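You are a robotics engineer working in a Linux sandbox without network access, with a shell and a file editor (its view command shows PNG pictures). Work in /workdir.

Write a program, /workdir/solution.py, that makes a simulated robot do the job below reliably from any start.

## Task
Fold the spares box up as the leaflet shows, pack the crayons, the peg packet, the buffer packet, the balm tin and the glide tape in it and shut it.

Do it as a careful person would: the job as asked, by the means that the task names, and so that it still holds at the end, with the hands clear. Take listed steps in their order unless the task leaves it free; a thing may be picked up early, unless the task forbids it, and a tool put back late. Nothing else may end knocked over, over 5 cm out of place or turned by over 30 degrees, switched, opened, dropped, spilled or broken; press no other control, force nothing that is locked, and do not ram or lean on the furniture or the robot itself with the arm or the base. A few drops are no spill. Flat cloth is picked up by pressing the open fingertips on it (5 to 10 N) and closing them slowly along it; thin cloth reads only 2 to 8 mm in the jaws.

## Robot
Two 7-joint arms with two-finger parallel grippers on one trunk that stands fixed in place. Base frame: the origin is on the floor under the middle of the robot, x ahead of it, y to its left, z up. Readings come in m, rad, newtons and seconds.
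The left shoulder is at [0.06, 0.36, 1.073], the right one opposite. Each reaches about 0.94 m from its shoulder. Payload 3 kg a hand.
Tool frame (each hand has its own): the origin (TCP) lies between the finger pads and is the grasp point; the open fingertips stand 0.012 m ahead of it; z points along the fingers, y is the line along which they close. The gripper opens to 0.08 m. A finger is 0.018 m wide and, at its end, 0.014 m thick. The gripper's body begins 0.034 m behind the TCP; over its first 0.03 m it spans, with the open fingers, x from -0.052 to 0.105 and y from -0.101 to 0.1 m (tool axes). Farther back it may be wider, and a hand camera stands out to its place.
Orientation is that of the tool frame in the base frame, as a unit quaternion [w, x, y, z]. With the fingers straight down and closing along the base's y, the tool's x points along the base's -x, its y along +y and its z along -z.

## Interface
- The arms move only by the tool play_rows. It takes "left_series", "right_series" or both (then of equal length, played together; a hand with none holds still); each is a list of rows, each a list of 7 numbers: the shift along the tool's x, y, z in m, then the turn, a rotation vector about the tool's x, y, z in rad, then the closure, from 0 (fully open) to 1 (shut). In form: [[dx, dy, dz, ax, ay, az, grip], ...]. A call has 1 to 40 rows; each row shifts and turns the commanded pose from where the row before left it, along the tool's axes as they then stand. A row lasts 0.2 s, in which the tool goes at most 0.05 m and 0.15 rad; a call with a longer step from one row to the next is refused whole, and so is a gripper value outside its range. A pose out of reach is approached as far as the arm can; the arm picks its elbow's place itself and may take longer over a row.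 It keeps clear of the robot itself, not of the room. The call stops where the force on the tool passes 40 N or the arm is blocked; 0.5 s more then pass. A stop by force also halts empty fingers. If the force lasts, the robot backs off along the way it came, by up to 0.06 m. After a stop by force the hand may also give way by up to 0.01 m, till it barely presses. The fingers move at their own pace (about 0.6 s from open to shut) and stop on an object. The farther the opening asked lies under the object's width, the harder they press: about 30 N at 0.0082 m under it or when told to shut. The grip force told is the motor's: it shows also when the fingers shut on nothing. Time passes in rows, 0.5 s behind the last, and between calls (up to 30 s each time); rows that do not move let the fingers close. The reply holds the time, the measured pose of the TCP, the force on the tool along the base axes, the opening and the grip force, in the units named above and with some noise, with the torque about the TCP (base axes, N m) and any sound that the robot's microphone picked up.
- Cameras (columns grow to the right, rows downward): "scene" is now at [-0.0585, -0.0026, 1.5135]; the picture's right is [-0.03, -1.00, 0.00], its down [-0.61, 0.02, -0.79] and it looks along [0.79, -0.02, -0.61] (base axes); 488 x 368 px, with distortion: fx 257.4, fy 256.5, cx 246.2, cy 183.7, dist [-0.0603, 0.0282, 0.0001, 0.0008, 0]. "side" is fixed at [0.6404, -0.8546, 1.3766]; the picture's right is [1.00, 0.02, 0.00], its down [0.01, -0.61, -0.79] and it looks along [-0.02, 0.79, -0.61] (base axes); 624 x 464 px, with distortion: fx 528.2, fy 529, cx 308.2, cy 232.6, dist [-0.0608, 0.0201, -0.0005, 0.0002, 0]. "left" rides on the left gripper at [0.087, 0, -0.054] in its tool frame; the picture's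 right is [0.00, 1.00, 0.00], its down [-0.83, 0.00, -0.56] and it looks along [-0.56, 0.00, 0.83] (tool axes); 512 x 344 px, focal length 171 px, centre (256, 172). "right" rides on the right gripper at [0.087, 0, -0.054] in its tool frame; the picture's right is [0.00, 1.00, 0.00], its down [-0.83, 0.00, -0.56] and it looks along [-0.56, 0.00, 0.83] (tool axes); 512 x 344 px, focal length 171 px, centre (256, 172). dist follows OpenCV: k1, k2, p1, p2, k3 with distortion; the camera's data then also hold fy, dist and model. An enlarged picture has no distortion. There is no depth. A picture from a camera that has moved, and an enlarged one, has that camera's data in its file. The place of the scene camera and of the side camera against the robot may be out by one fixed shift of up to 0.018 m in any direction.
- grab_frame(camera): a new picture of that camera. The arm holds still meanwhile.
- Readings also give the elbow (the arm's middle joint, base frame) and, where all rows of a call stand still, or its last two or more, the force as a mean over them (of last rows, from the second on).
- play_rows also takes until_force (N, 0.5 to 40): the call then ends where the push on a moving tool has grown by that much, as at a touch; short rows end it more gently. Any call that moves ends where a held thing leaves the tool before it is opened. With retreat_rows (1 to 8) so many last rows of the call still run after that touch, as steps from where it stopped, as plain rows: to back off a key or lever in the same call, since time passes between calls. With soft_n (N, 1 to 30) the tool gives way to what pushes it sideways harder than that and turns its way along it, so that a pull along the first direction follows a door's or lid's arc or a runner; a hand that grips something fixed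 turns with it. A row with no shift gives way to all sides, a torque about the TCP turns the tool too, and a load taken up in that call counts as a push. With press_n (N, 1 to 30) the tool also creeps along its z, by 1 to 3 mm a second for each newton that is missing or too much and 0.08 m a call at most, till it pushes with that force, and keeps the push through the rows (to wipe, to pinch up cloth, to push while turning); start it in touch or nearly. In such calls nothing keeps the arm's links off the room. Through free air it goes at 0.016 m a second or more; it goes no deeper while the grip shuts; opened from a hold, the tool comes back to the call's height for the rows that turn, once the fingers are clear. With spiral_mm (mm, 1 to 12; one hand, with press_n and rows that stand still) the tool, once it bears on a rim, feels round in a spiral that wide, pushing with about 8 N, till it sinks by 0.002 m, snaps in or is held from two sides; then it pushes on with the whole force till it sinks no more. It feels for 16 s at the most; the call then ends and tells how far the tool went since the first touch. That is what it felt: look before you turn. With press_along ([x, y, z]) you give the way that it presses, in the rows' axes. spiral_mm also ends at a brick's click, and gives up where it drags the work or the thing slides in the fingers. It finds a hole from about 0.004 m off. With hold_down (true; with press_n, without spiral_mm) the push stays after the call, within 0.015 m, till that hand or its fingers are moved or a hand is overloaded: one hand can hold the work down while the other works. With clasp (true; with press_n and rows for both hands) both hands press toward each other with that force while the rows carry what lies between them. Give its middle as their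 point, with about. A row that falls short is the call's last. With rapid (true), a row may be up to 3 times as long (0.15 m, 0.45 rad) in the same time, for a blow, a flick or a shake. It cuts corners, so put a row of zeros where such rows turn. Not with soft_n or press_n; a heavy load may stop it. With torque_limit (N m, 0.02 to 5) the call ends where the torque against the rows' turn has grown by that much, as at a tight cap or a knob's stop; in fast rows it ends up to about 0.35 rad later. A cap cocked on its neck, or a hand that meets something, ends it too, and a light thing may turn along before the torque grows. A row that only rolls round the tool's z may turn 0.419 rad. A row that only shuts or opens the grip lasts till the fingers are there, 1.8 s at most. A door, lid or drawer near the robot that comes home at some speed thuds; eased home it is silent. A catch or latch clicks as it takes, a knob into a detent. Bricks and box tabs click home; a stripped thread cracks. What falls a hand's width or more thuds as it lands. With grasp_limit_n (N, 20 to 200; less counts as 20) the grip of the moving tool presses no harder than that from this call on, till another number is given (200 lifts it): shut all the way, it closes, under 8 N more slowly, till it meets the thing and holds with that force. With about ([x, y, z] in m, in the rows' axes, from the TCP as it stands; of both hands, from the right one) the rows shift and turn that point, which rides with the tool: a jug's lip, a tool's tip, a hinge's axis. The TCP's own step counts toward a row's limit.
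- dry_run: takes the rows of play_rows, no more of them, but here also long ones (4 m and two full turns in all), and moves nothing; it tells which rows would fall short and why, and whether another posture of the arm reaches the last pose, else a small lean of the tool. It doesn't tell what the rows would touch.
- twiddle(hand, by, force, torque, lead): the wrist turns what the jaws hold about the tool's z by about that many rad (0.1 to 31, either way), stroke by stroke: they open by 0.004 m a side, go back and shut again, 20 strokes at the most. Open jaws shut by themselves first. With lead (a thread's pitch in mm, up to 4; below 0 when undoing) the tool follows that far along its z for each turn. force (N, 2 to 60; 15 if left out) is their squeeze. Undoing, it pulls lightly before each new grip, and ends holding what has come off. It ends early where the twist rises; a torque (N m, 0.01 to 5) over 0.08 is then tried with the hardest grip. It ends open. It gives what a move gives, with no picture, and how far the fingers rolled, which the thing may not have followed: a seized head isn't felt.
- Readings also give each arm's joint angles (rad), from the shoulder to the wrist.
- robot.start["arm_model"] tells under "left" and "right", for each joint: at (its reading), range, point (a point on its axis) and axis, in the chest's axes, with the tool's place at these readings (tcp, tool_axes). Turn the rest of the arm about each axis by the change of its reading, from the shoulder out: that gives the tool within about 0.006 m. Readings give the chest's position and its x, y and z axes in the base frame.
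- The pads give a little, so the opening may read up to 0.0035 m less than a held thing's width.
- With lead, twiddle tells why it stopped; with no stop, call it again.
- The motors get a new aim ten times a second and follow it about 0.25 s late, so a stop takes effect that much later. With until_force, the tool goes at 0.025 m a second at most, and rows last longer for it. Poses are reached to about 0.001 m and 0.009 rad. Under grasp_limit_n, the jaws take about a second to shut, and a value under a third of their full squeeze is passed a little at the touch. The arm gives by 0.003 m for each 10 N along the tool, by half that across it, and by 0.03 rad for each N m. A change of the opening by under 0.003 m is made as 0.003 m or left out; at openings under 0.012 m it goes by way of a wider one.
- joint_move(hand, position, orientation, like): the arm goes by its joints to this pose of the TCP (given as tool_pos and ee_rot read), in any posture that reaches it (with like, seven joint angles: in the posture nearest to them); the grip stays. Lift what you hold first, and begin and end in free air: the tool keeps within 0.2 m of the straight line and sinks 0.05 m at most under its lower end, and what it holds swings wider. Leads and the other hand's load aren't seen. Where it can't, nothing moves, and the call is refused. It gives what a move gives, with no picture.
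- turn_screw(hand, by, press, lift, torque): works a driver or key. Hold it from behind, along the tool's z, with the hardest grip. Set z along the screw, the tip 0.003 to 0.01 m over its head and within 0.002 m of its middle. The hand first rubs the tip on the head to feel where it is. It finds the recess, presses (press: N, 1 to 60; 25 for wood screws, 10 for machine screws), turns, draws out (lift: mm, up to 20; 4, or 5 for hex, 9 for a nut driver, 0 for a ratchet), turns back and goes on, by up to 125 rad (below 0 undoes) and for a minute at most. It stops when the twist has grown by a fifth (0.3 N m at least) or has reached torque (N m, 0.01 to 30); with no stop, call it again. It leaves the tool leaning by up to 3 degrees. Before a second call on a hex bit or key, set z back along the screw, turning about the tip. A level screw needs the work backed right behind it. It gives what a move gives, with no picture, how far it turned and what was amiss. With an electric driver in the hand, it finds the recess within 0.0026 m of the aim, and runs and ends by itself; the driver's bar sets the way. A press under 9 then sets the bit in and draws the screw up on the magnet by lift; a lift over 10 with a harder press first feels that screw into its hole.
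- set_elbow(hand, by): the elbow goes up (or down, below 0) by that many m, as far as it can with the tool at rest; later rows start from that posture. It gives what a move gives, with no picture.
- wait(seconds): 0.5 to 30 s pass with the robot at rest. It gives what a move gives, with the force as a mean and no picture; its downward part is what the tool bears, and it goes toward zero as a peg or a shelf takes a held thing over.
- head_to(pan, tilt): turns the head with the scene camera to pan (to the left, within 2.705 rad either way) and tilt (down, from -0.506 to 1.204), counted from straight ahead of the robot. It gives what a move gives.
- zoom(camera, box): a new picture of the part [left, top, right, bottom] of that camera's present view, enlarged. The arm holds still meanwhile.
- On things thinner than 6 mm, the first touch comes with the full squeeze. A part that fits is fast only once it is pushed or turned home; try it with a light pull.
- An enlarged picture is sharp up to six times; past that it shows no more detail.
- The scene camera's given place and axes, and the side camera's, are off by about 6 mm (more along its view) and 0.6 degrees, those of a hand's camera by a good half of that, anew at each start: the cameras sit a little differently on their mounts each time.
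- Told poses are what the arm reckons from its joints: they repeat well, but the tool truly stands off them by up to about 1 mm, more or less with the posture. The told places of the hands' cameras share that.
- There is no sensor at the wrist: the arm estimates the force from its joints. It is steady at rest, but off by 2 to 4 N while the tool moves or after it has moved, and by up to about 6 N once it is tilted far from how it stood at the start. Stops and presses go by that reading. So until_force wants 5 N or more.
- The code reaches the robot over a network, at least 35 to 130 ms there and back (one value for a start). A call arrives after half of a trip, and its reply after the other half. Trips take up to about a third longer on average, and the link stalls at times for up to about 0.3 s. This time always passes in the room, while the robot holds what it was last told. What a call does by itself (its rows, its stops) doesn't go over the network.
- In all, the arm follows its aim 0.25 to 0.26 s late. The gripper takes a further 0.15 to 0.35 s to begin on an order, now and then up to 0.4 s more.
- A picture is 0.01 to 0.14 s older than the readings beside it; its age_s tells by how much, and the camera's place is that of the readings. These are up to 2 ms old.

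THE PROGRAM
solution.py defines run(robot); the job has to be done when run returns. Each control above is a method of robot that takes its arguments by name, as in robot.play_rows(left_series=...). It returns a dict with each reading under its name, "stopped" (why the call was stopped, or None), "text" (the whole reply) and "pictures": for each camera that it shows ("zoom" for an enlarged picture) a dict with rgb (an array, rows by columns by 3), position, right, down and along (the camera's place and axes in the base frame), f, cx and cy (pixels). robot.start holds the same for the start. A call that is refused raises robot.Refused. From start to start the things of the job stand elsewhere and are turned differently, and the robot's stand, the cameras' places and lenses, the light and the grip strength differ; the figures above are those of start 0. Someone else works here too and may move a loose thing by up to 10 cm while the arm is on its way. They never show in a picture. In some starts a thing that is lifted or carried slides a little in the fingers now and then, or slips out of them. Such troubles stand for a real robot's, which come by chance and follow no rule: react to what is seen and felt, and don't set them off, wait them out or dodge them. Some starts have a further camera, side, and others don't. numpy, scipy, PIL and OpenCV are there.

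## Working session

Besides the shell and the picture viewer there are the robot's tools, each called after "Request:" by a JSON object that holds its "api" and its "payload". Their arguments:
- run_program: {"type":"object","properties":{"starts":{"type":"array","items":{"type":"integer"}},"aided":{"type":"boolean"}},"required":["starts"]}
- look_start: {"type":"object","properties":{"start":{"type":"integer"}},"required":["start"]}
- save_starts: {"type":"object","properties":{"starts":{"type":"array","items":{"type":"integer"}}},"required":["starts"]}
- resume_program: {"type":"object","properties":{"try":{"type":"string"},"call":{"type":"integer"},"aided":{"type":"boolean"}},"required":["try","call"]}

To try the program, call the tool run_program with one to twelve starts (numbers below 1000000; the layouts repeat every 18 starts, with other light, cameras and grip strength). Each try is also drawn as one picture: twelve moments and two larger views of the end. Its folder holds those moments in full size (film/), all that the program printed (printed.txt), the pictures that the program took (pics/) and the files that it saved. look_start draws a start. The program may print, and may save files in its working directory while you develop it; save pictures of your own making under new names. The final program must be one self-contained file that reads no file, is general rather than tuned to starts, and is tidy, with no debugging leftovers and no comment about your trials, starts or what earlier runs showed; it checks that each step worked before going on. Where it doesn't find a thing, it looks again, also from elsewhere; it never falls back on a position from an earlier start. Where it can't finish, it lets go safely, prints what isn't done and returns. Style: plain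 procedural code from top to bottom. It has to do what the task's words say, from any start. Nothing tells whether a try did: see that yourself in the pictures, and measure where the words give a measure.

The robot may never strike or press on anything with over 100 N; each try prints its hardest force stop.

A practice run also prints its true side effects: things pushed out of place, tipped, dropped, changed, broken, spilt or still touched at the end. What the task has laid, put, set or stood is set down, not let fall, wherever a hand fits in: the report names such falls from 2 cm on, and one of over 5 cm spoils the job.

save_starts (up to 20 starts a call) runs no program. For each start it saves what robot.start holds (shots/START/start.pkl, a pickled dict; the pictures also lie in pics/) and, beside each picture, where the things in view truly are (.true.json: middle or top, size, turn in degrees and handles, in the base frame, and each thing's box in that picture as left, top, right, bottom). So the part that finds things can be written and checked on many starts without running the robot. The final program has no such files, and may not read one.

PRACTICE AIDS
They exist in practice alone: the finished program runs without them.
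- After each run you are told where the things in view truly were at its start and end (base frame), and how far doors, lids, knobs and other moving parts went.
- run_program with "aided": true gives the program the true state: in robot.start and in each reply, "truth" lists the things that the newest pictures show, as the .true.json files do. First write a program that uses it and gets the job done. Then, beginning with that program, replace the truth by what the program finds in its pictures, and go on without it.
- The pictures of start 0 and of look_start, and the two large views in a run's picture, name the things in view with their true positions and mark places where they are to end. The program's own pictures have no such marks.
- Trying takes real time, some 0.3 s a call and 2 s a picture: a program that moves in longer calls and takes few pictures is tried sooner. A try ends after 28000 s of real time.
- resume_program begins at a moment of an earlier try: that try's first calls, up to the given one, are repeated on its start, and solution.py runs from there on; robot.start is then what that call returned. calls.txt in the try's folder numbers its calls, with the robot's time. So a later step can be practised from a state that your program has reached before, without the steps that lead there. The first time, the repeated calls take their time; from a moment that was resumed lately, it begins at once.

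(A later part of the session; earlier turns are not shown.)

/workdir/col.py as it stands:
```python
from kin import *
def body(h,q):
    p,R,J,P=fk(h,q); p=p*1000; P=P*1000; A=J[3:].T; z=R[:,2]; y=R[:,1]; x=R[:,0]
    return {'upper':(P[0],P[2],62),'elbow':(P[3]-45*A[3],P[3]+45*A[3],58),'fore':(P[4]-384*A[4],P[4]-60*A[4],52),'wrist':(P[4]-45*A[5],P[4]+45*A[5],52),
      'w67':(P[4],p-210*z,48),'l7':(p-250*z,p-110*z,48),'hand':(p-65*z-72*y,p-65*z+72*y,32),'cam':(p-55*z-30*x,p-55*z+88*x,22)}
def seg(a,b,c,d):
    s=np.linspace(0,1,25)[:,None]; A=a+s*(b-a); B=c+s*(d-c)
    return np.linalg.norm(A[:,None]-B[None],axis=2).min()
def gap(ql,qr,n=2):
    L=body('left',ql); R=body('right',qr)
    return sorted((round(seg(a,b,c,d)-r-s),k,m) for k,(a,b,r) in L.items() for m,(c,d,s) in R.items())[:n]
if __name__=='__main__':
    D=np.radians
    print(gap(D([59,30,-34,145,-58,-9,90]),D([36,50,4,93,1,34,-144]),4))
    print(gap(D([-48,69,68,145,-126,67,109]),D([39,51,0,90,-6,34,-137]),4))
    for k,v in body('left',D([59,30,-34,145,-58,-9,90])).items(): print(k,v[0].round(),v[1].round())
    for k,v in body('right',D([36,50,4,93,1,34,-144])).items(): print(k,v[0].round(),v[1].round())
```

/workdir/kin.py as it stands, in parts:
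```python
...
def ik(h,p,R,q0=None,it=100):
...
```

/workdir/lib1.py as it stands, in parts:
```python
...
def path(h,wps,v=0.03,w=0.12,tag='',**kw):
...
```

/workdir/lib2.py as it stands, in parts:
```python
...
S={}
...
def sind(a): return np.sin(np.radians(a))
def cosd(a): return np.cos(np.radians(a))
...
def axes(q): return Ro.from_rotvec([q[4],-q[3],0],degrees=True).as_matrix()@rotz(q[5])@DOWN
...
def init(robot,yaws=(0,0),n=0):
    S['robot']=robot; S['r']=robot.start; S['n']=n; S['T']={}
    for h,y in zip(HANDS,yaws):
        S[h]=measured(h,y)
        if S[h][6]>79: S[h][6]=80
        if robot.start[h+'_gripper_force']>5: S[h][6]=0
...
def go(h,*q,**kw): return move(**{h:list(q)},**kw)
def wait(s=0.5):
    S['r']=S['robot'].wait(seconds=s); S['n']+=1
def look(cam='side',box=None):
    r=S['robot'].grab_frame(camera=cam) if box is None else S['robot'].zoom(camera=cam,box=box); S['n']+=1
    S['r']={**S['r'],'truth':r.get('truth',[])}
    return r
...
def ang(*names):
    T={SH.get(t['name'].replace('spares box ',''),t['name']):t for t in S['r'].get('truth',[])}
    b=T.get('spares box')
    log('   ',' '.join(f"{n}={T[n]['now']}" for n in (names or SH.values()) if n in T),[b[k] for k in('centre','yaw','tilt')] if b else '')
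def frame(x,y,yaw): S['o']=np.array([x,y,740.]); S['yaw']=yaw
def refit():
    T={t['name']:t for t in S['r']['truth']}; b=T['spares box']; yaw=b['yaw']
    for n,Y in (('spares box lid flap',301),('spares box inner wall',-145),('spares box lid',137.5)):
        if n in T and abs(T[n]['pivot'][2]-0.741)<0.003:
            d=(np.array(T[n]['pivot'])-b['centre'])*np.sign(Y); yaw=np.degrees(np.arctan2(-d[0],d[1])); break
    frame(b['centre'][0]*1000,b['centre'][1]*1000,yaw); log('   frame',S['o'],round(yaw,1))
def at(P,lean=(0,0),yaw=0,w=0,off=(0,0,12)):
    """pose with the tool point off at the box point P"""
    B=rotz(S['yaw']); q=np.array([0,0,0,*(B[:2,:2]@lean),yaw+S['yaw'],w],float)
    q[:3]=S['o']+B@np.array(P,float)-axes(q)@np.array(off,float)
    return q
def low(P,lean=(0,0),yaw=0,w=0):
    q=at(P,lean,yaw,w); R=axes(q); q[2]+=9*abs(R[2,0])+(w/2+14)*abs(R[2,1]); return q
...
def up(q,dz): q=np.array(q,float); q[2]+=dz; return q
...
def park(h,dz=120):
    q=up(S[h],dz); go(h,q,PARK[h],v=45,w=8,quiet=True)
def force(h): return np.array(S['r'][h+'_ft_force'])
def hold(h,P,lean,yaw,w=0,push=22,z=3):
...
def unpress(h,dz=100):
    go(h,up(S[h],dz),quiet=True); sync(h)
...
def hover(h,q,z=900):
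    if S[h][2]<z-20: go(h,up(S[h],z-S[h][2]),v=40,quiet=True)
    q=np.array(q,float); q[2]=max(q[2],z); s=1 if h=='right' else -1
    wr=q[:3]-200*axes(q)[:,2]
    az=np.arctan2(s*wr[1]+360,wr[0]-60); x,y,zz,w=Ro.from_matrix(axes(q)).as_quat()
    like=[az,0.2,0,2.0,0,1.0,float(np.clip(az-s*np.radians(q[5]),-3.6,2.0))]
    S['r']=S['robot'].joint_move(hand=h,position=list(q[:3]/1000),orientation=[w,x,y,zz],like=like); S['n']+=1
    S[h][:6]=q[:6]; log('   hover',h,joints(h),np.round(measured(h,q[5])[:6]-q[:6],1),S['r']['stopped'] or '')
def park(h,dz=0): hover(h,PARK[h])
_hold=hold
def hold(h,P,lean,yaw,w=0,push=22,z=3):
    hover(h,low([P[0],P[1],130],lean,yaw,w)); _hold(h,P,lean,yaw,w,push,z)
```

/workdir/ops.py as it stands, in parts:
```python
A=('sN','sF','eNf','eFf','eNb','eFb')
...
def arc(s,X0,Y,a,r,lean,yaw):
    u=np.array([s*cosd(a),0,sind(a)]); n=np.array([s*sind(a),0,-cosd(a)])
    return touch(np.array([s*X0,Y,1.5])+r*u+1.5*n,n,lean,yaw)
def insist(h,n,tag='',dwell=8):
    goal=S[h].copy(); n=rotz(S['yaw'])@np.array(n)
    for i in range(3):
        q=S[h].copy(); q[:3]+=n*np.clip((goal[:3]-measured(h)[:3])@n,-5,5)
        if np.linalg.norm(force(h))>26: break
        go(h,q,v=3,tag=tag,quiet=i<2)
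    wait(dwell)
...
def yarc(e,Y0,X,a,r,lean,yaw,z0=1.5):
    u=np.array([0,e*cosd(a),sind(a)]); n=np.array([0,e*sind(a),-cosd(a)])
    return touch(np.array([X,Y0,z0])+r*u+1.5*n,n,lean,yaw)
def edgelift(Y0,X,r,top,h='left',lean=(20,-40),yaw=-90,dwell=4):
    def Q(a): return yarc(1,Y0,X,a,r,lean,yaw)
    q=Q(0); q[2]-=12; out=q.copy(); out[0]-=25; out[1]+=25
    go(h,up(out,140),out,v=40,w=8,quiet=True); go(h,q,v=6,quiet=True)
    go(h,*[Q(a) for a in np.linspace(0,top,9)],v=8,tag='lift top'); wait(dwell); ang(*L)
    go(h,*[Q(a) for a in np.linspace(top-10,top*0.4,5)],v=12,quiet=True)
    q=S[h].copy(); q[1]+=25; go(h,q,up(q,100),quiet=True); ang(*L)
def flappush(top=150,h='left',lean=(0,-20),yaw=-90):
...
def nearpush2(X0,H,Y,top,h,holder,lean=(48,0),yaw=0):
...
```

View /workdir/w/a.png

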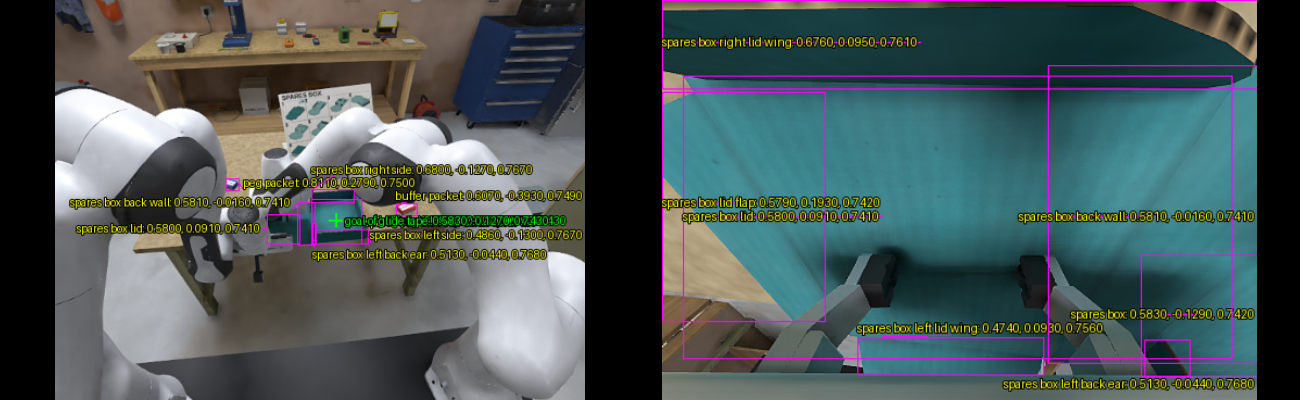

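```bash
cd /workdir; python3 - <<'E'
import re
s=open('col.py').read()
s=s.replace("'fore':(P[4]-384*A[4],P[4]-60*A[4],52)","'fore':(P[4]-384*f,P[4]-60*f,52)").replace("x=R[:,0]\n","x=R[:,0]; f=A[4]*np.sign(A[4]@(P[4]-P[3]))\n")
s=s[:s.index("if __name__")]+'''
exec(open('/workdir/lib2.py').read().replace("open('log.txt','w')","None").replace('def joints','def _j'))
exec(open('/workdir/ops.py').read())
def solve(h,q):
    s=1 if h=='right' else -1; wr=q[:3]-200*axes(q)[:,2]
    az=np.arctan2(s*wr[1]+360,wr[0]-60); like=[az,0.4,0,2.0,0,0.8,float(np.clip(az-s*np.radians(q[5]),-3.6,2.0))]
    j,e=ik(h,q[:3]/1000,axes(q),like,200); return j,e
def show(tag,**P):
    J={h:solve(h,np.array(q)) for h,q in P.items()}
    print(tag,gap(J['left'][0],J['right'][0]),*[f"{h[0]}{np.degrees(j).round().astype(int)}"+(f' ERR{e*1000:.0f}' if e>1e-3 else '') for h,(j,e) in J.items()])
'''
open('col.py','w').write(s)
E
cat > w/t.py <<'E'
import sys; sys.path.insert(0,'/workdir')
from col import *
D=np.radians
print(gap(D([59,30,-34,145,-58,-9,90]),D([36,50,4,93,1,34,-144]),2),gap(D([-48,69,68,145,-126,67,109]),D([39,51,0,90,-6,34,-137]),2))
for x0 in (575,612):
    frame(x0,-125,0)
    show('far side',left=low([-15,35,3],(15,0),0,70),right=arc(1,96,-30,150,41,(-8,15),180))
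    show('near side',right=low([25,-30,3],(8,0),180,70),left=arc(-1,96,30,150,41,(48,-10),0))
    show('near side0',right=low([25,-30,3],(8,0),180,70),left=arc(-1,96,30,-25,41,(48,-10),0))
    show('far wing',right=low([-15,208,3],(15,0),0,70),left=arc(1,92,255,135,31,(-8,-15),-180))
    show('near wing037',left=low([25,255,3],(8,-8),-180,60),right=arc(-1,92,200,130,31,(48,12),0))
    show('near wing',left=low([15,258,3],(5,-8),-180,60),right=arc(-1,92,218,135,31,(44,12),0))
    show('near wing0',left=low([15,258,3],(5,-8),-180,60),right=arc(-1,92,218,-25,31,(44,12),0))
    show('roll',left=low([0,87,40],(0,-10),-90,80),right=at([0,-50,55],(0,12),0,34,(0,31,12)))
    show('flap',right=low([0,225,3],(0,25),90,70),left=yarc(1,301,0,150,33,(0,-20),-90))
E
python3 w/t.py
```

```text
[(27, 'l7', 'wrist'), (32, 'w67', 'wrist')] [(47, 'l7', 'wrist'), (55, 'wrist', 'wrist')]
far side [(16, 'l7', 'wrist'), (17, 'w67', 'wrist')] l[ 52  46  -9 104 -12  20  57] r[   8   41    9  105   17   39 -178]
near side [(23, 'l7', 'wrist'), (32, 'hand', 'wrist')] r[  24   36   -3  124   -4   13 -154] l[103  69 -59 120 -28 -17 111]
near side0 [(110, 'wrist', 'wrist'), (113, 'hand', 'wrist')] r[  24   36   -3  124   -4   13 -154] l[116  78 -58 128 -21 -20 119]
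far wing [(15, 'wrist', 'l7'), (16, 'wrist', 'w67')] r[ 51  45  -9 106 -12  19  56] l[  10   43    9  101   16   40 -176]
near wing037 [(45, 'wrist', 'hand'), (47, 'wrist', 'l7')] l[  17   36    6  124    7   10 -165] r[106  71 -60 126 -21 -23 109]
near wing [(34, 'wrist', 'l7'), (46, 'wrist', 'hand')] l[  16   35    7  124    8   13 -166] r[101  65 -55 122 -23 -19 104]
near wing0 [(106, 'wrist', 'l7'), (107, 'cam', 'cam')] l[  16   35    7  124    8   13 -166] r[109  72 -55 128 -17 -24 109]
roll [(45, 'cam', 'hand'), (56, 'l7', 'hand')] l[ 31  39   6 108   9  28 -63] r[  4  26  11 130  18  22  -3]
flap [(7, 'cam', 'cam'), (28, 'hand', 'cam')] r[ 23  49  19 102  22  17 -77] l[   0   34   20  127   29   17 -101]
far side [(16, 'l7', 'wrist'), (17, 'w67', 'wrist')] l[ 48  49  -8  98 -11  23  53] r[   8   46    9   96   15   43 -177]
near side [(21, 'l7', 'wrist'), (32, 'hand', 'wrist')] r[  23   39   -3  117   -4   17 -156] l[ 96  68 -56 115 -24 -17 103]
near side0 [(112, 'hand', 'wrist'), (113, 'l7', 'wrist')] r[  23   39   -3  117   -4   17 -156] l[110  78 -57 124 -19 -21 114]
far wing [(15, 'wrist', 'l7'), (16, 'wrist', 'w67')] r[ 48  49  -8  99 -11  22  53] l[  10   48    8   92   15   45 -175]
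near wing037 [(46, 'wrist', 'hand'), (46, 'wrist', 'l7')] l[  16   39    5  117    6   14 -166] r[ 99  70 -57 121 -17 -23 100]
near wing [(34, 'wrist', 'l7'), (46, 'wrist', 'hand')] l[  16   38    6  117    8   17 -167] r[ 93  64 -52 118 -20 -19  96]
near wing0 [(106, 'wrist', 'l7'), (107, 'cam', 'cam')] l[  16   38    6  117    8   17 -167] r[102  71 -52 124 -13 -24 100]
roll [(45, 'cam', 'hand'), (56, 'l7', 'hand')] l[ 30  43   5 100   9  32 -64] r[  4  30  10 123  16  25  -2]
flap [(7, 'cam', 'cam'), (28, 'cam', 'hand')] r[ 23  53  17  95  21  22 -77] l[  1  37  17 120  26  21 -99]
```

```bash
cd /workdir; cat lib2.py ops.py > solution.py; cat >> solution.py <<'E'
def run(robot):
    init(robot,(-180,0),177); frame(583.5,-129,1.0)
    hover('left',at([20,330,200],(0,0),-180))
    nearpush2(92,42,216,135,'right',('left',(20,262),(6,-10),-180,50),(46,12))
    refit()
    hold('right',(0,182),(0,10),90,70)
    edgelift(301,-80,34,70)
    flappush(lean=(0,-15))
    unpress('right',100); refit()
    hold('right',(0,-10),(0,0),90,70)
    edgelift(86.5,-84,205,88,dwell=8)
    unpress('right',130); park('right',0); park('left',0); look('side'); ang()
E
```

```text
(no output)
```

Request:
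{"api": "resume_program", "payload": {"try": "036_start2", "call": 177, "aided": true}}

```text
start 2: the program crashed; ended at 464 s after 19 calls; force stops 0; side effects: none; picture: runs/043_start2/film.png
truly, at the start (base frame, m): spares box middle [0.697, -0.125, 0.741], turned 2.0 degrees; crayons middle [0.639, 0.299, 0.749], turned 6.0 degrees; spares box inside top [0.697, -0.123, 0.743], turned 2.0 degrees; peg packet middle [0.811, 0.279, 0.75], turned -116.0 degrees; buffer packet middle [0.607, -0.393, 0.749], turned -69.0 degrees; balm tin middle [0.718, -0.372, 0.75], turned -72.0 degrees; glide tape middle [0.816, -0.428, 0.749], turned -102.0 degrees; spares box lid flap middle [0.688, 0.197, 0.741], turned to 0.0 degrees (shut 90.0, open 0.0); spares box lid middle [0.691, 0.094, 0.741], turned to 0.0 degrees (shut 90.0, open 0.0); spares box left lid wing middle [0.579, 0.094, 0.741], turned to 0.0 degrees (shut 90.0, open 0.0); spares box right lid wing middle [0.802, 0.101, 0.741], turned to 0.0 degrees (shut 90.0, open 0.0); spares box left front ear middle [0.578, -0.241, 0.741], turned to -0.0 degrees (shut 90.0, open 0.0); spares box back wall middle [0.694, -0.013, 0.741], turned to -0.0 degrees (shut 90.0, open 0.0); spares box left back ear middle [0.572, -0.017, 0.741], turned to 0.0 degrees (shut 90.0, open 0.0); spares box right back ear middle [0.816, -0.01, 0.741], turned to 0.0 degrees (shut 90.0, open 0.0); spares box inner wall middle [0.702, -0.294, 0.741], turned to -0.0 degrees (shut 90.0, open 0.0)
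truly, at the end (base frame, m): spares box middle [0.583, -0.128, 0.742], turned 1.0 degrees; crayons middle [0.639, 0.299, 0.749], turned 6.0 degrees; spares box inside top [0.583, -0.126, 0.743], turned 1.0 degrees; peg packet middle [0.811, 0.279, 0.75], turned -116.0 degrees; buffer packet middle [0.607, -0.393, 0.749], turned -69.0 degrees; balm tin middle [0.718, -0.372, 0.75], turned -72.0 degrees; glide tape middle [0.816, -0.428, 0.749], turned -102.0 degrees; spares box left lid wing middle [0.483, 0.093, 0.761], turned to 80.1 degrees (shut 90.0, open 0.0); spares box left back ear middle [0.513, -0.044, 0.768], turned to 85.5 degrees (shut 90.0, open 0.0); spares box lid middle [0.579, 0.092, 0.741], turned to -0.0 degrees (shut 90.0, open 0.0); spares box lid flap middle [0.577, 0.194, 0.742], turned to 1.4 degrees (shut 90.0, open 0.0); spares box back wall middle [0.581, -0.015, 0.741], turned to -0.0 degrees (shut 90.0, open 0.0); spares box right lid wing middle [0.675, 0.097, 0.761], turned to 77.5 degrees (shut 90.0, open 0.0); spares box left side middle [0.486, -0.13, 0.767], turned to 88.8 degrees (shut 90.0, open 0.0); spares box right back ear middle [0.649, -0.04, 0.767], turned to 83.3 degrees (shut 90.0, open 0.0); spares box wall top middle [0.584, -0.211, 0.793], turned to 80.5 degrees (shut 90.0, open 0.0)
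truly, parts that move: spares box lid flap turns from 90 (shut) to 0 (open) degrees: 0 at the start, 0 to 1.6 on the way, 1.4 at the end; spares box lid turns from 90 (shut) to 0 (open) degrees: 0 at the start, -0.1 to 0 on the way, -0 at the end; spares box left lid wing turns from 90 (shut) to 0 (open) degrees: 0 at the start, 0 to 135.2 on the way, 80.1 at the end; spares box right lid wing turns from 90 (shut) to 0 (open) degrees: 0 at the start, 0 to 77.5 on the way, 77.5 at the end; spares box left front ear turns from 90 (shut) to 0 (open) degrees: -0 at the start, -0 to -0 on the way, -0 at the end; spares box back wall turns from 90 (shut) to 0 (open) degrees: -0 at the start, -0 to -0 on the way, -0 at the end; spares box left back ear turns from 90 (shut) to 0 (open) degrees: 0 at the start, 0 to 85.5 on the way, 85.5 at the end; spares box right back ear turns from 90 (shut) to 0 (open) degrees: 0 at the start, 0 to 83.3 on the way, 83.3 at the end
Traceback (most recent call last):
  File "solution.py", line 289, in run
    hold('right',(0,182),(0,10),90,70)
    ~~~~^^^^^^^^^^^^^^^^^^^^^^^^^^^^^^
  File "solution.py", line 117, in hold
    hover(h,low([P[0],P[1],130],lean,yaw,w)); _hold(h,P,lean,yaw,w,push,z)
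    ~~~~~^^^^^^^^^^^^^^^^^^^^^^^^^^^^^^^^^^^
  File "solution.py", line 112, in hover
    S['r']=S['robot'].joint_move(hand=h,position=list(q[:3]/1000),orientation=[w,x,y,zz],like=like); S['n']+=1
           ~~~~~~~~~~~~~~~~~~~~~^^^^^^^^^^^^^^^^^^^^^^^^^^^^^^^^^^^^^^^^^^^^^^^^^^^^^^^^^^^^^^^^^^^
Refused: it found no way there; nothing moved
```

```bash
cd /workdir; ./L 250
```

```text
runs/043_start2
 hover l [ 6 11 11 124 -3 46 -161] [-0.4 0.5 -0.1 0. -0.1 0. ] 
 hover r [125 43 -63 145 19 -14 58] [ 0.5 0.2 -0.1 0.2 -0.1 0.1] 
 hover l [ 42 18 -19 126 25 30 -177] [ 0.3 -0.2 -0.6 -0. 0.2 -0.1] 
#186 hold F0[-1. 1. 2.] L e[ 2.1 -1. 10.5] F[-2. 0. 23.] q[ 33 36 -8 122 39 16 -188]
#190 near top R e[-1.5 -0. 1.7] F[-5. 0. 10.] q[ 96 61 -44 124 12 -21 67]
 sN=88.8 wN=135.2 eNb=85.5 [[0.584, -0.128, 0.742], 1.0, 0]
 sN=88.8 wN=80.1 eNb=85.5 [[0.583, -0.128, 0.742], 1.0, 0]
 frame [ 583. -128. 740.] 1.1
```

```bash
cd /workdir; tail -1 runs/043_start2/calls.txt; cat lib2.py ops.py > solution.py; cat >> solution.py <<'E'
def run(robot):
    init(robot,(-90,0),195); frame(583,-128,1.1)
    park('left')
    hold('right',(0,182),(0,10),90,70)
    edgelift(301,-80,34,70)
    flappush(lean=(0,-15))
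    park('left'); unpress('right',100); refit()
    hold('right',(0,-10),(0,0),90,70)
    edgelift(86.5,-84,205,88,dwell=8)
    park('left'); unpress('right',130); park('right'); look('side'); ang()
E
```

```text
195 463.3 s play_rows
```

Request:
{"api": "resume_program", "payload": {"try": "043_start2", "call": 195, "aided": true}}

```text
start 2: the program ran to its end; ended at 572 s after 44 calls; force stops 0; side effects: none; picture: runs/044_start2/film.png
truly, at the start (base frame, m): spares box middle [0.697, -0.125, 0.741], turned 2.0 degrees; crayons middle [0.639, 0.299, 0.749], turned 6.0 degrees; spares box inside top [0.697, -0.123, 0.743], turned 2.0 degrees; peg packet middle [0.811, 0.279, 0.75], turned -116.0 degrees; buffer packet middle [0.607, -0.393, 0.749], turned -69.0 degrees; balm tin middle [0.718, -0.372, 0.75], turned -72.0 degrees; glide tape middle [0.816, -0.428, 0.749], turned -102.0 degrees; spares box lid flap middle [0.688, 0.197, 0.741], turned to 0.0 degrees (shut 90.0, open 0.0); spares box lid middle [0.691, 0.094, 0.741], turned to 0.0 degrees (shut 90.0, open 0.0); spares box left lid wing middle [0.579, 0.094, 0.741], turned to 0.0 degrees (shut 90.0, open 0.0); spares box right lid wing middle [0.802, 0.101, 0.741], turned to 0.0 degrees (shut 90.0, open 0.0); spares box left front ear middle [0.578, -0.241, 0.741], turned to -0.0 degrees (shut 90.0, open 0.0); spares box back wall middle [0.694, -0.013, 0.741], turned to -0.0 degrees (shut 90.0, open 0.0); spares box left back ear middle [0.572, -0.017, 0.741], turned to 0.0 degrees (shut 90.0, open 0.0); spares box right back ear middle [0.816, -0.01, 0.741], turned to 0.0 degrees (shut 90.0, open 0.0); spares box inner wall middle [0.702, -0.294, 0.741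], turned to -0.0 degrees (shut 90.0, open 0.0)
truly, at the end (base frame, m): spares box middle [0.581, -0.13, 0.741], turned 0.0 degrees; crayons middle [0.639, 0.299, 0.749], turned 6.0 degrees; spares box inside top [0.581, -0.128, 0.743], turned 0.0 degrees; peg packet middle [0.811, 0.279, 0.75], turned -116.0 degrees; buffer packet middle [0.607, -0.393, 0.749], turned -69.0 degrees; balm tin middle [0.718, -0.372, 0.75], turned -72.0 degrees; glide tape middle [0.816, -0.428, 0.749], turned -102.0 degrees; spares box lid flap middle [0.578, 0.148, 0.879], turned to 0.1 degrees (shut 90.0, open 0.0); spares box wall top middle [0.581, -0.213, 0.793], turned to 80.4 degrees (shut 90.0, open 0.0); spares box left lid wing middle [0.484, 0.055, 0.837], turned to 80.1 degrees (shut 90.0, open 0.0); spares box front wall middle [0.581, -0.216, 0.767], turned to 89.5 degrees (shut 90.0, open 0.0); spares box inner wall middle [0.581, -0.209, 0.769], turned to 98.6 degrees (shut 90.0, open 0.0); spares box lid middle [0.579, 0.065, 0.819], turned to -0.2 degrees (shut 90.0, open 0.0); spares box left side middle [0.484, -0.13, 0.767], turned to 88.8 degrees (shut 90.0, open 0.0); spares box right lid wing middle [0.675, 0.057, 0.837], turned to 77.5 degrees (shut 90.0, open 0.0); spares box right side middle [0.678, -0.129, 0.767], turned to 89.1 degrees (shut 90.0, open 0.0)
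truly, parts that move: spares box lid flap turns from 90 (shut) to 0 (open) degrees: 0 at the start, -0.5 to 1.6 on the way, 0.1 at the end; spares box lid turns from 90 (shut) to 0 (open) degrees: 0 at the start, -0.2 to 11 on the way, -0.2 at the end; spares box left lid wing turns from 90 (shut) to 0 (open) degrees: 0 at the start, 0 to 135.2 on the way, 80.1 at the end; spares box right lid wing turns from 90 (shut) to 0 (open) degrees: 0 at the start, 0 to 77.5 on the way, 77.5 at the end; spares box left front ear turns from 90 (shut) to 0 (open) degrees: -0 at the start, -0 to -0 on the way, -0 at the end; spares box back wall turns from 90 (shut) to 0 (open) degrees: -0 at the start, -0 to 81.4 on the way, 35.9 at the end; spares box left back ear turns from 90 (shut) to 0 (open) degrees: 0 at the start, 0 to 87.5 on the way, 87.5 at the end; spares box right back ear turns from 90 (shut) to 0 (open) degrees: 0 at the start, 0 to 86.7 on the way, 86.7 at the end
```

```bash
cd /workdir; ./L 250
```

```text
runs/044_start2
 hover l [-30 -26 35 152 18 51 -9] [ 0.1 0. 0.6 -0.1 0.2 0.2] 
 hover r [ 41 29 -5 106 16 40 -66] [-0. -0.1 -0.3 -0.1 -0.1 0.3] 
#202 hold F0[1. 2. 2.] R e[ 3.6 1.7 11.8] F[-1. 3. 23.] q[ 39 45 -1 102 19 27 -70]
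#205 lift top L e[-0. -0.4 1.1] F[0. 1. 0.] q[ 3 24 12 141 118 32 -190]
 h4=-0.0 h5=0.0 flap=1.4 wN=80.1 wF=77.5 [[0.583, -0.128, 0.742], 1.0, 0]
 h4=-0.0 h5=0.0 flap=1.4 wN=80.1 wF=77.5 [[0.583, -0.128, 0.742], 1.0, 0]
#214 flap top L e[ 0.9 -0.2 0.3] F[0. 0. 2.] q[-12 37 28 127 -7 16 -71]
 h4=-0.0 h5=0.0 flap=1.4 wN=80.1 wF=77.5 [[0.583, -0.128, 0.742], 1.0, 0]
 h4=-0.0 h5=0.0 flap=1.4 wN=80.1 wF=77.5 [[0.583, -0.128, 0.742], 1.0, 0]
 hover l [-30 -26 35 152 19 51 -10] [ 0.1 0.2 -0.5 0.2 -0. -0.1] 
 frame [ 582. -129. 740.] 1.1
 hover r [ 7 18 16 123 -8 40 -63] [ 0.2 0.1 0.1 0.1 -0.1 -0. ] 
#227 hold F0[1. 0. 4.] R e[ 3.8 1.8 11.7] F[-1. 0. 25.] q[ 11 36 11 121 -15 24 -58]
#231 lift top L e[ 0.6 -0.2 -0.6] F[0. 3. 0.] q[ 18 12 28 129 106 8 -148]
 h4=81.4 h5=9.6 flap=-0.5 wN=80.1 [[0.583, -0.129, 0.741], 0.0, 0]
 h4=36.2 flap=0.1 [[0.583, -0.129, 0.741], 1.0, 0]
 hover l [-31 -26 36 152 19 51 -10] [ 0.4 0.6 -0.2 -0.1 -0.1 0. ] 
 hover r [-36 -25 31 152 16 51 -18] [-0.2 -0.1 0. -0.1 0. 0. ] 
 sN=88.8 sF=89.1 h1=89.5 h2=80.4 h3=98.6 h5=-0.2 flap=0.1 wN=80.1 wF=77.5 [[0.581, -0.13, 0.741], 0.0, 0]
```

```bash
cd /workdir; cat >> ops.py <<'E'
def flappush2(top=150,h='left',lean=(0,-17),yaw=-90,X=-62):
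    def Q(a):
        if a<68:
            e=np.array([X,301+44*cosd(a)+1.5*sind(a)-0.04*(80-a),1.5+44*sind(a)-1.5*cosd(a)])
            return at(e,lean,yaw,0,(-9,0,-1))
        return yarc(1,301,X,a,33,lean,yaw)
    q=Q(0); q[2]-=3; out=q.copy(); out[1]+=15
    hover(h,out); go(h,up(out,20),v=30,quiet=True); go(h,out,q,Q(0),v=4,tag='flap 0'); ang(*L)
    go(h,*[Q(a) for a in (10,20,30)],v=4,tag='flap 30'); ang(*L)
    go(h,*[Q(a) for a in (40,50,60,80,90,100)],*[Q(a) for a in np.linspace(110,top,5)],v=5,quiet=True)
    insist(h,[0,sind(top),-cosd(top)],'flap top'); ang(*L)
    go(h,*[Q(a) for a in np.linspace(top,85,6)],v=8,quiet=True)
    q=S[h].copy(); q[1]+=10; go(h,q,up(q,60),quiet=True); ang(*L)
def lidlift(top=88,h='left',lean=(20,-40),yaw=-90,X=-72):
    def Q(a): return yarc(1,86.5,X,a,203,lean,yaw)
    q=Q(0); q[2]-=10; out=q.copy(); out[1]+=35
    hover(h,out); go(h,out,v=40,w=8,quiet=True); go(h,q,v=6,tag='under')
    go(h,*[Q(a) for a in np.linspace(0,top,12)],v=10,tag='lift top'); wait(8); ang(*L)
    go(h,*[Q(a) for a in np.linspace(top-10,45,5)],v=12,quiet=True)
    q=S[h].copy(); q[1]+=35; go(h,q,up(q,60),quiet=True); ang(*L)
E
cat lib2.py ops.py > solution.py; cat >> solution.py <<'E'
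def run(robot):
    init(robot,(0,90),202); frame(583,-128,1.1)
    unpress('right',20)
    _hold('right',(0,130),(0,0),90,70,push=14); q=S['right'].copy(); q[0]-=18; q[5]+=1; go('right',q,v=4); unpress('right',30); refit()
    hold('right',(8,182),(0,10),90,56)
    flappush2()
    park('left'); unpress('right',100); refit()
    hold('right',(8,-10),(0,0),90,56)
    lidlift()
    park('left'); unpress('right',130); park('right'); look('side'); ang()
E
```

```text
(no output)
```

Request:
{"api": "resume_program", "payload": {"try": "044_start2", "call": 202, "aided": true}}

```text
start 2: the program ran to its end; ended at 574 s after 48 calls; force stops 0; side effects: none; picture: runs/045_start2/film.png
truly, at the start (base frame, m): spares box middle [0.697, -0.125, 0.741], turned 2.0 degrees; crayons middle [0.639, 0.299, 0.749], turned 6.0 degrees; spares box inside top [0.697, -0.123, 0.743], turned 2.0 degrees; peg packet middle [0.811, 0.279, 0.75], turned -116.0 degrees; buffer packet middle [0.607, -0.393, 0.749], turned -69.0 degrees; balm tin middle [0.718, -0.372, 0.75], turned -72.0 degrees; glide tape middle [0.816, -0.428, 0.749], turned -102.0 degrees; spares box lid flap middle [0.688, 0.197, 0.741], turned to 0.0 degrees (shut 90.0, open 0.0); spares box lid middle [0.691, 0.094, 0.741], turned to 0.0 degrees (shut 90.0, open 0.0); spares box left lid wing middle [0.579, 0.094, 0.741], turned to 0.0 degrees (shut 90.0, open 0.0); spares box right lid wing middle [0.802, 0.101, 0.741], turned to 0.0 degrees (shut 90.0, open 0.0); spares box left front ear middle [0.578, -0.241, 0.741], turned to -0.0 degrees (shut 90.0, open 0.0); spares box back wall middle [0.694, -0.013, 0.741], turned to -0.0 degrees (shut 90.0, open 0.0); spares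 box left back ear middle [0.572, -0.017, 0.741], turned to 0.0 degrees (shut 90.0, open 0.0); spares box right back ear middle [0.816, -0.01, 0.741], turned to 0.0 degrees (shut 90.0, open 0.0); spares box inner wall middle [0.702, -0.294, 0.741], turned to -0.0 degrees (shut 90.0, open 0.0)
truly, at the end (base frame, m): spares box middle [0.567, -0.131, 0.741], turned 2.0 degrees; crayons middle [0.639, 0.299, 0.749], turned 6.0 degrees; spares box inside top [0.567, -0.129, 0.743], turned 2.0 degrees; peg packet middle [0.811, 0.279, 0.75], turned -116.0 degrees; buffer packet middle [0.607, -0.393, 0.749], turned -69.0 degrees; balm tin middle [0.718, -0.372, 0.75], turned -72.0 degrees; glide tape middle [0.816, -0.428, 0.749], turned -102.0 degrees; spares box lid flap middle [0.558, 0.121, 0.879], turned to 89.9 degrees (shut 90.0, open 0.0); spares box wall top middle [0.57, -0.214, 0.793], turned to 80.4 degrees (shut 90.0, open 0.0); spares box front wall middle [0.571, -0.217, 0.767], turned to 89.5 degrees (shut 90.0, open 0.0); spares box left lid wing middle [0.465, 0.054, 0.834], turned to 80.1 degrees (shut 90.0, open 0.0); spares box inner wall middle [0.57, -0.21, 0.769], turned to 98.6 degrees (shut 90.0, open 0.0); spares box lid middle [0.56, 0.066, 0.816], turned to -0.3 degrees (shut 90.0, open 0.0); spares box left side middle [0.47, -0.134, 0.767], turned to 88.8 degrees (shut 90.0, open 0.0); spares box right lid wing middle [0.657, 0.061, 0.834], turned to 77.5 degrees (shut 90.0, open 0.0); spares box right side middle [0.664, -0.127, 0.767], turned to 89.7 degrees (shut 90.0, open 0.0)
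truly, parts that move: spares box lid flap turns from 90 (shut) to 0 (open) degrees: 0 at the start, 0 to 152.2 on the way, 89.9 at the end; spares box lid turns from 90 (shut) to 0 (open) degrees: 0 at the start, -0.3 to 10.6 on the way, -0.3 at the end; spares box left lid wing turns from 90 (shut) to 0 (open) degrees: 0 at the start, 0 to 80.1 on the way, 80.1 at the end; spares box right lid wing turns from 90 (shut) to 0 (open) degrees: 0 at the start, 0 to 77.5 on the way, 77.5 at the end; spares box left front ear turns from 90 (shut) to 0 (open) degrees: -0 at the start, -0 to -0 on the way, -0 at the end; spares box back wall turns from 90 (shut) to 0 (open) degrees: -0 at the start, -0 to 80.7 on the way, 34.5 at the end; spares box left back ear turns from 90 (shut) to 0 (open) degrees: 0 at the start, 0 to 87.5 on the way, 87.5 at the end; spares box right back ear turns from 90 (shut) to 0 (open) degrees: 0 at the start, 0 to 86.7 on the way, 86.7 at the end
```

```bash
cd /workdir; ./L 250
```

```text
runs/045_start2
#208 hold F0[-0. 3. 2.] R e[2.3 1.2 6.9] F[ 0. 2. 16.] q[ 43 43 -8 105 11 32 -64]
#209 R e[4.2 0.9 7.1] F[ 6. 2. 12.] q[ 44 42 -8 109 11 30 -64]
 frame [ 569. -129. 740.] 2.1
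 hover r [ 43 28 -6 108 17 40 -67] [ 0.4 -0.7 -0.2 -0.1 -0.1 0. ] 
#217 hold F0[0. 3. 3.] R e[ 2.7 2. 11.6] F[-2. 1. 24.] q[ 39 45 -1 104 19 26 -71]
 hover l [ 7 1 8 148 33 31 -102] [-0.2 -0. 0.5 0. 0.1 -0.1] 
#220 flap 0 L e[0.1 0.6 0.5] F[ 1. 3. -3.] q[ 2 30 17 139 52 9 -123]
 h4=-0.0 h5=0.0 flap=3.6 wN=80.1 wF=77.5 [[0.569, -0.129, 0.742], 2.0, 0]
#221 flap 30 L e[-0.1 0.5 0.7] F[-1. 2. -3.] q[ 4 26 15 141 50 12 -119]
 h4=-0.0 h5=0.1 flap=29.3 wN=80.1 wF=77.5 [[0.569, -0.129, 0.742], 2.0, 0]
#225 flap top L e[-0.7 -0. 1.3] F[-1. 2. 3.] q[ -8 30 30 142 16 6 -86]
 h4=-0.0 h5=0.0 flap=150.9 wN=80.1 wF=77.5 [[0.569, -0.129, 0.742], 2.0, 0]
 h4=-0.0 h5=0.0 flap=89.5 wN=80.1 wF=77.5 [[0.569, -0.129, 0.742], 2.0, 0]
 hover l [-30 -26 35 152 19 51 -10] [0.3 0. 0.5 0.1 0.1 0. ] 
 frame [ 568. -130. 740.] 2.1
 hover r [ 6 17 17 125 -8 39 -64] [0.4 0. 0.3 0.2 0. 0.2] 
#238 hold F0[-1. 2. 2.] R e[ 3.9 2.5 11.2] F[-3. 0. 24.] q[ 11 36 10 122 -17 22 -57] rot[ 1. 0. -0.]
 hover l [-76 38 71 162 -37 -12 -64] [ 0.4 0.8 0.1 -0.1 0.1 0. ] 
#241 under L e[0.6 1. 0.3] F[-0. 4. 2.] q[ -45 66 46 150 -6 -33 -106]
#242 lift top L e[-0.4 -0.4 -0.4] F[-0. 2. 2.] q[-25 28 67 144 15 -16 -74]
 h4=80.7 h5=10.0 flap=89.5 wN=80.1 [[0.568, -0.13, 0.741], 2.0, 0]
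 h4=35.5 flap=89.5 [[0.568, -0.13, 0.741], 2.0, 0]
 hover l [-30 -26 35 152 19 51 -10] [-0.2 0.2 0.3 0.2 -0.2 0.1] 
 hover r [-36 -25 30 152 16 50 -18] [ 0.1 0. -0.1 0.2 0.2 -0.1] 
 sN=88.8 sF=89.7 h1=89.5 h2=80.4 h3=98.6 h5=-0.3 flap=89.9 wN=80.1 wF=77.5 [[0.567, -0.131, 0.741], 2.0, 0]
```

```bash
cd /workdir; cat >> ops.py <<'E'
def lidpose(h4,t,r,lean,X=0,yaw=-90):
    P=np.array([X,86.5+51*cosd(h4)+r*cosd(t),1.5+51*sind(h4)+r*sind(t)]); n=np.array([0,sind(t),-cosd(t)])
    d=180-t+lean
    return at(P+n*(1.5+9*abs(sind(d)))+np.sign(d)*9*(1-cosd(d))*np.array([0,cosd(t),sind(t)]),(0,lean),yaw)
def backstop(lean=36,Y=-91):
    h='right'
    def Q(z): return at([0,Y,z],(0,lean),90,60)
    hover(h,Q(150)); go(h,Q(66),quiet=True); go(h,Q(56),v=4,quiet=True); F0=force(h); go(h,Q(47),v=4,tag='backstop')
E
cat lib2.py ops.py > solution.py; cat >> solution.py <<'E'
def run(robot):
    init(robot,(0,0),250); frame(567.5,-130.5,2.0)
    backstop(); h='left'
    q=lidpose(34,34,143,-50); out=q.copy(); out[1]+=35; out[2]-=5
    hover(h,out); go(h,out,v=30,quiet=True); go(h,q,v=8,tag='under'); ang(*L)
    go(h,*[lidpose(a,a+5,143,-50) for a in (45,55,65,75,85)],v=10,tag='90'); ang(*L)
    go(h,*[lidpose(87,t,143,-45) for a,t in enumerate((100,110,120,130,140))],v=10,tag='140'); wait(6); ang(*L)
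    go(h,*[lidpose(a,t,143,-45) for a,t in ((80,125),(70,110),(60,95),(50,80))],v=12,quiet=True)
    q=S[h].copy(); q[1]+=30; go(h,q,quiet=True); ang(*L)
    q=lidpose(45,80,95,-50); out=q.copy(); out[1]+=15
    go(h,out,q,v=10,tag='again'); ang(*L)
    for a,t,l in ((60,100,-50),(75,120,-45),(80,140,-35),(80,150,-28),(80,158,-25),(80,164,-22),(81,169,-22),(85,174,-22),(88,178,-22),(90,181,-22)):
        go(h,lidpose(a,t,95,l),v=6,tag=f'{a} {t}'); ang(*L)
    look('side',[150,150,450,370])
E
```

```text
(no output)
```

Request:
{"api": "resume_program", "payload": {"try": "045_start2", "call": 250, "aided": true}}

```text
start 2: the program crashed; ended at 618 s after 17 calls; force stops 1, the hardest at 49 N; side effects: spares box front is still touched; spares box roll is still touched; spares box lid is still touched; picture: runs/046_start2/film.png
truly, at the start (base frame, m): spares box middle [0.697, -0.125, 0.741], turned 2.0 degrees; crayons middle [0.639, 0.299, 0.749], turned 6.0 degrees; spares box inside top [0.697, -0.123, 0.743], turned 2.0 degrees; peg packet middle [0.811, 0.279, 0.75], turned -116.0 degrees; buffer packet middle [0.607, -0.393, 0.749], turned -69.0 degrees; balm tin middle [0.718, -0.372, 0.75], turned -72.0 degrees; glide tape middle [0.816, -0.428, 0.749], turned -102.0 degrees; spares box lid flap middle [0.688, 0.197, 0.741], turned to 0.0 degrees (shut 90.0, open 0.0); spares box lid middle [0.691, 0.094, 0.741], turned to 0.0 degrees (shut 90.0, open 0.0); spares box left lid wing middle [0.579, 0.094, 0.741], turned to 0.0 degrees (shut 90.0, open 0.0); spares box right lid wing middle [0.802, 0.101, 0.741], turned to 0.0 degrees (shut 90.0, open 0.0); spares box left front ear middle [0.578, -0.241, 0.741],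 turned to -0.0 degrees (shut 90.0, open 0.0); spares box back wall middle [0.694, -0.013, 0.741], turned to -0.0 degrees (shut 90.0, open 0.0); spares box left back ear middle [0.572, -0.017, 0.741], turned to 0.0 degrees (shut 90.0, open 0.0); spares box right back ear middle [0.816, -0.01, 0.741], turned to 0.0 degrees (shut 90.0, open 0.0); spares box inner wall middle [0.702, -0.294, 0.741], turned to -0.0 degrees (shut 90.0, open 0.0)
truly, at the end (base frame, m): spares box middle [0.575, -0.142, 0.741], turned 1.0 degrees; crayons middle [0.639, 0.299, 0.749], turned 6.0 degrees; spares box inside top [0.575, -0.141, 0.743], turned 1.0 degrees; peg packet middle [0.811, 0.279, 0.75], turned -116.0 degrees; buffer packet middle [0.607, -0.393, 0.749], turned -69.0 degrees; balm tin middle [0.718, -0.372, 0.75], turned -72.0 degrees; glide tape middle [0.816, -0.428, 0.749], turned -102.0 degrees; spares box wall top middle [0.576, -0.225, 0.793], turned to 80.3 degrees (shut 90.0, open 0.0); spares box lid middle [0.575, -0.11, 0.854], turned to 40.3 degrees (shut 90.0, open 0.0); spares box front wall middle [0.576, -0.229, 0.767], turned to 90.0 degrees (shut 90.0, open 0.0); spares box inner wall middle [0.576, -0.222, 0.769], turned to 98.8 degrees (shut 90.0, open 0.0); spares box lid flap middle [0.576, -0.179, 0.902], turned to 89.5 degrees (shut 90.0, open 0.0); spares box left lid wing middle [0.479, -0.127, 0.844], turned to 76.6 degrees (shut 90.0, open 0.0); spares box right lid wing middle [0.672, -0.126, 0.844], turned to 74.7 degrees (shut 90.0, open 0.0); spares box back wall middle [0.575, -0.056, 0.767], turned to 90.6 degrees (shut 90.0, open 0.0); spares box left back ear middle [0.506, -0.062, 0.768], turned to 93.8 degrees (shut 90.0, open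 0.0)
truly, parts that move: spares box lid flap turns from 90 (shut) to 0 (open) degrees: 0 at the start, 0 to 152.2 on the way, 89.5 at the end; spares box lid turns from 90 (shut) to 0 (open) degrees: 0 at the start, -0.2 to 40.9 on the way, 40.3 at the end; spares box left lid wing turns from 90 (shut) to 0 (open) degrees: 0 at the start, 0 to 80.1 on the way, 76.6 at the end; spares box right lid wing turns from 90 (shut) to 0 (open) degrees: 0 at the start, 0 to 77.5 on the way, 74.7 at the end; spares box left front ear turns from 90 (shut) to 0 (open) degrees: -0 at the start, -0 to -0 on the way, -0 at the end; spares box back wall turns from 90 (shut) to 0 (open) degrees: -0 at the start, -0 to 90.6 on the way, 90.6 at the end; spares box left back ear turns from 90 (shut) to 0 (open) degrees: 0 at the start, 0 to 93.8 on the way, 93.8 at the end; spares box right back ear turns from 90 (shut) to 0 (open) degrees: 0 at the start, 0 to 86.7 on the way, 86.7 at the end
stopped
```

```bash
cd /workdir; ./L 250
```

```text
runs/046_start2
 hover r [ -35 18 42 132 40 39 -118] [ 0.4 -0.1 0.1 -0. -0.1 -0. ] 
#254 backstop R e[ 0.7 -0.3 3.9] F[-2. 1. 15.] q[ -31 34 38 130 37 27 -123]
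 hover l [ -43 24 54 134 57 37 -129] [ 0. 0.3 -0.5 -0.1 0.1 -0. ] 
#257 under L e[ 0.5 -0.6 0.2] F[0. 1. 0.] q[ -36 34 52 131 57 28 -131]
 h5=-0.2 flap=89.5 wN=80.1 wF=77.5 [[0.567, -0.131, 0.742], 2.0, 0]
#258 90 L e[ 0.4 -0.4 -0.4] F[0. 2. 2.] q[ -19 30 56 122 55 22 -111]
 h5=6.8 flap=89.5 wN=80.1 wF=77.5 [[0.567, -0.131, 0.742], 2.0, 1]
#259 140 L e[ 1.1 5.2 14.1] F[-9. 19. 33.] q[ 4 41 43 108 41 14 -93]
 h5=40.4 flap=89.5 wN=77.2 wF=74.9 [[0.57, -0.133, 0.745], 2.0, 2]
 h5=20.5 flap=89.5 wN=77.3 wF=75.1 [[0.569, -0.133, 0.741], 2.0, 0]
#263 again L e[-0.3 -0.2 -0.9] F[-0. 1. 0.] q[ -25 37 55 125 58 19 -122]
 h4=54.0 h5=20.5 flap=89.5 wN=77.3 wF=75.1 [[0.569, -0.133, 0.741], 2.0, 0]
#264 60 100 L e[ 0.7 -0.8 -1.1] F[-1. 1. 0.] q[ -18 39 54 121 56 17 -117]
 h4=70.6 h5=24.2 flap=89.5 wN=77.3 wF=75.1 [[0.569, -0.133, 0.741], 2.0, 0]
#265 75 120 L e[ 0.1 -0.6 -0.5] F[0. 3. 1.] q[ -5 39 46 116 49 15 -106]
 h4=86.0 h5=29.1 flap=89.5 wN=77.3 wF=75.1 [[0.569, -0.133, 0.741], 2.0, 0]
#266 80 140 L e[2.5 4.2 4.2] F[-4. 13. 13.] q[ 13 37 29 111 36 18 -87]
 h4=90.6 h5=40.8 flap=89.5 wN=77.1 wF=74.9 [[0.571, -0.135, 0.742], 1.0, 0]
#267 80 150 L e[ 7.4 8.7 18.5] F[2. 3. 4.] q[ 22 36 20 108 29 21 -77] stops so far: 1, the hardest at 49 N stopped in row 3 (l hand): the force on the tool passed its limit at 49 N (the readings are from after the stop); the commanded pose is now the
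```

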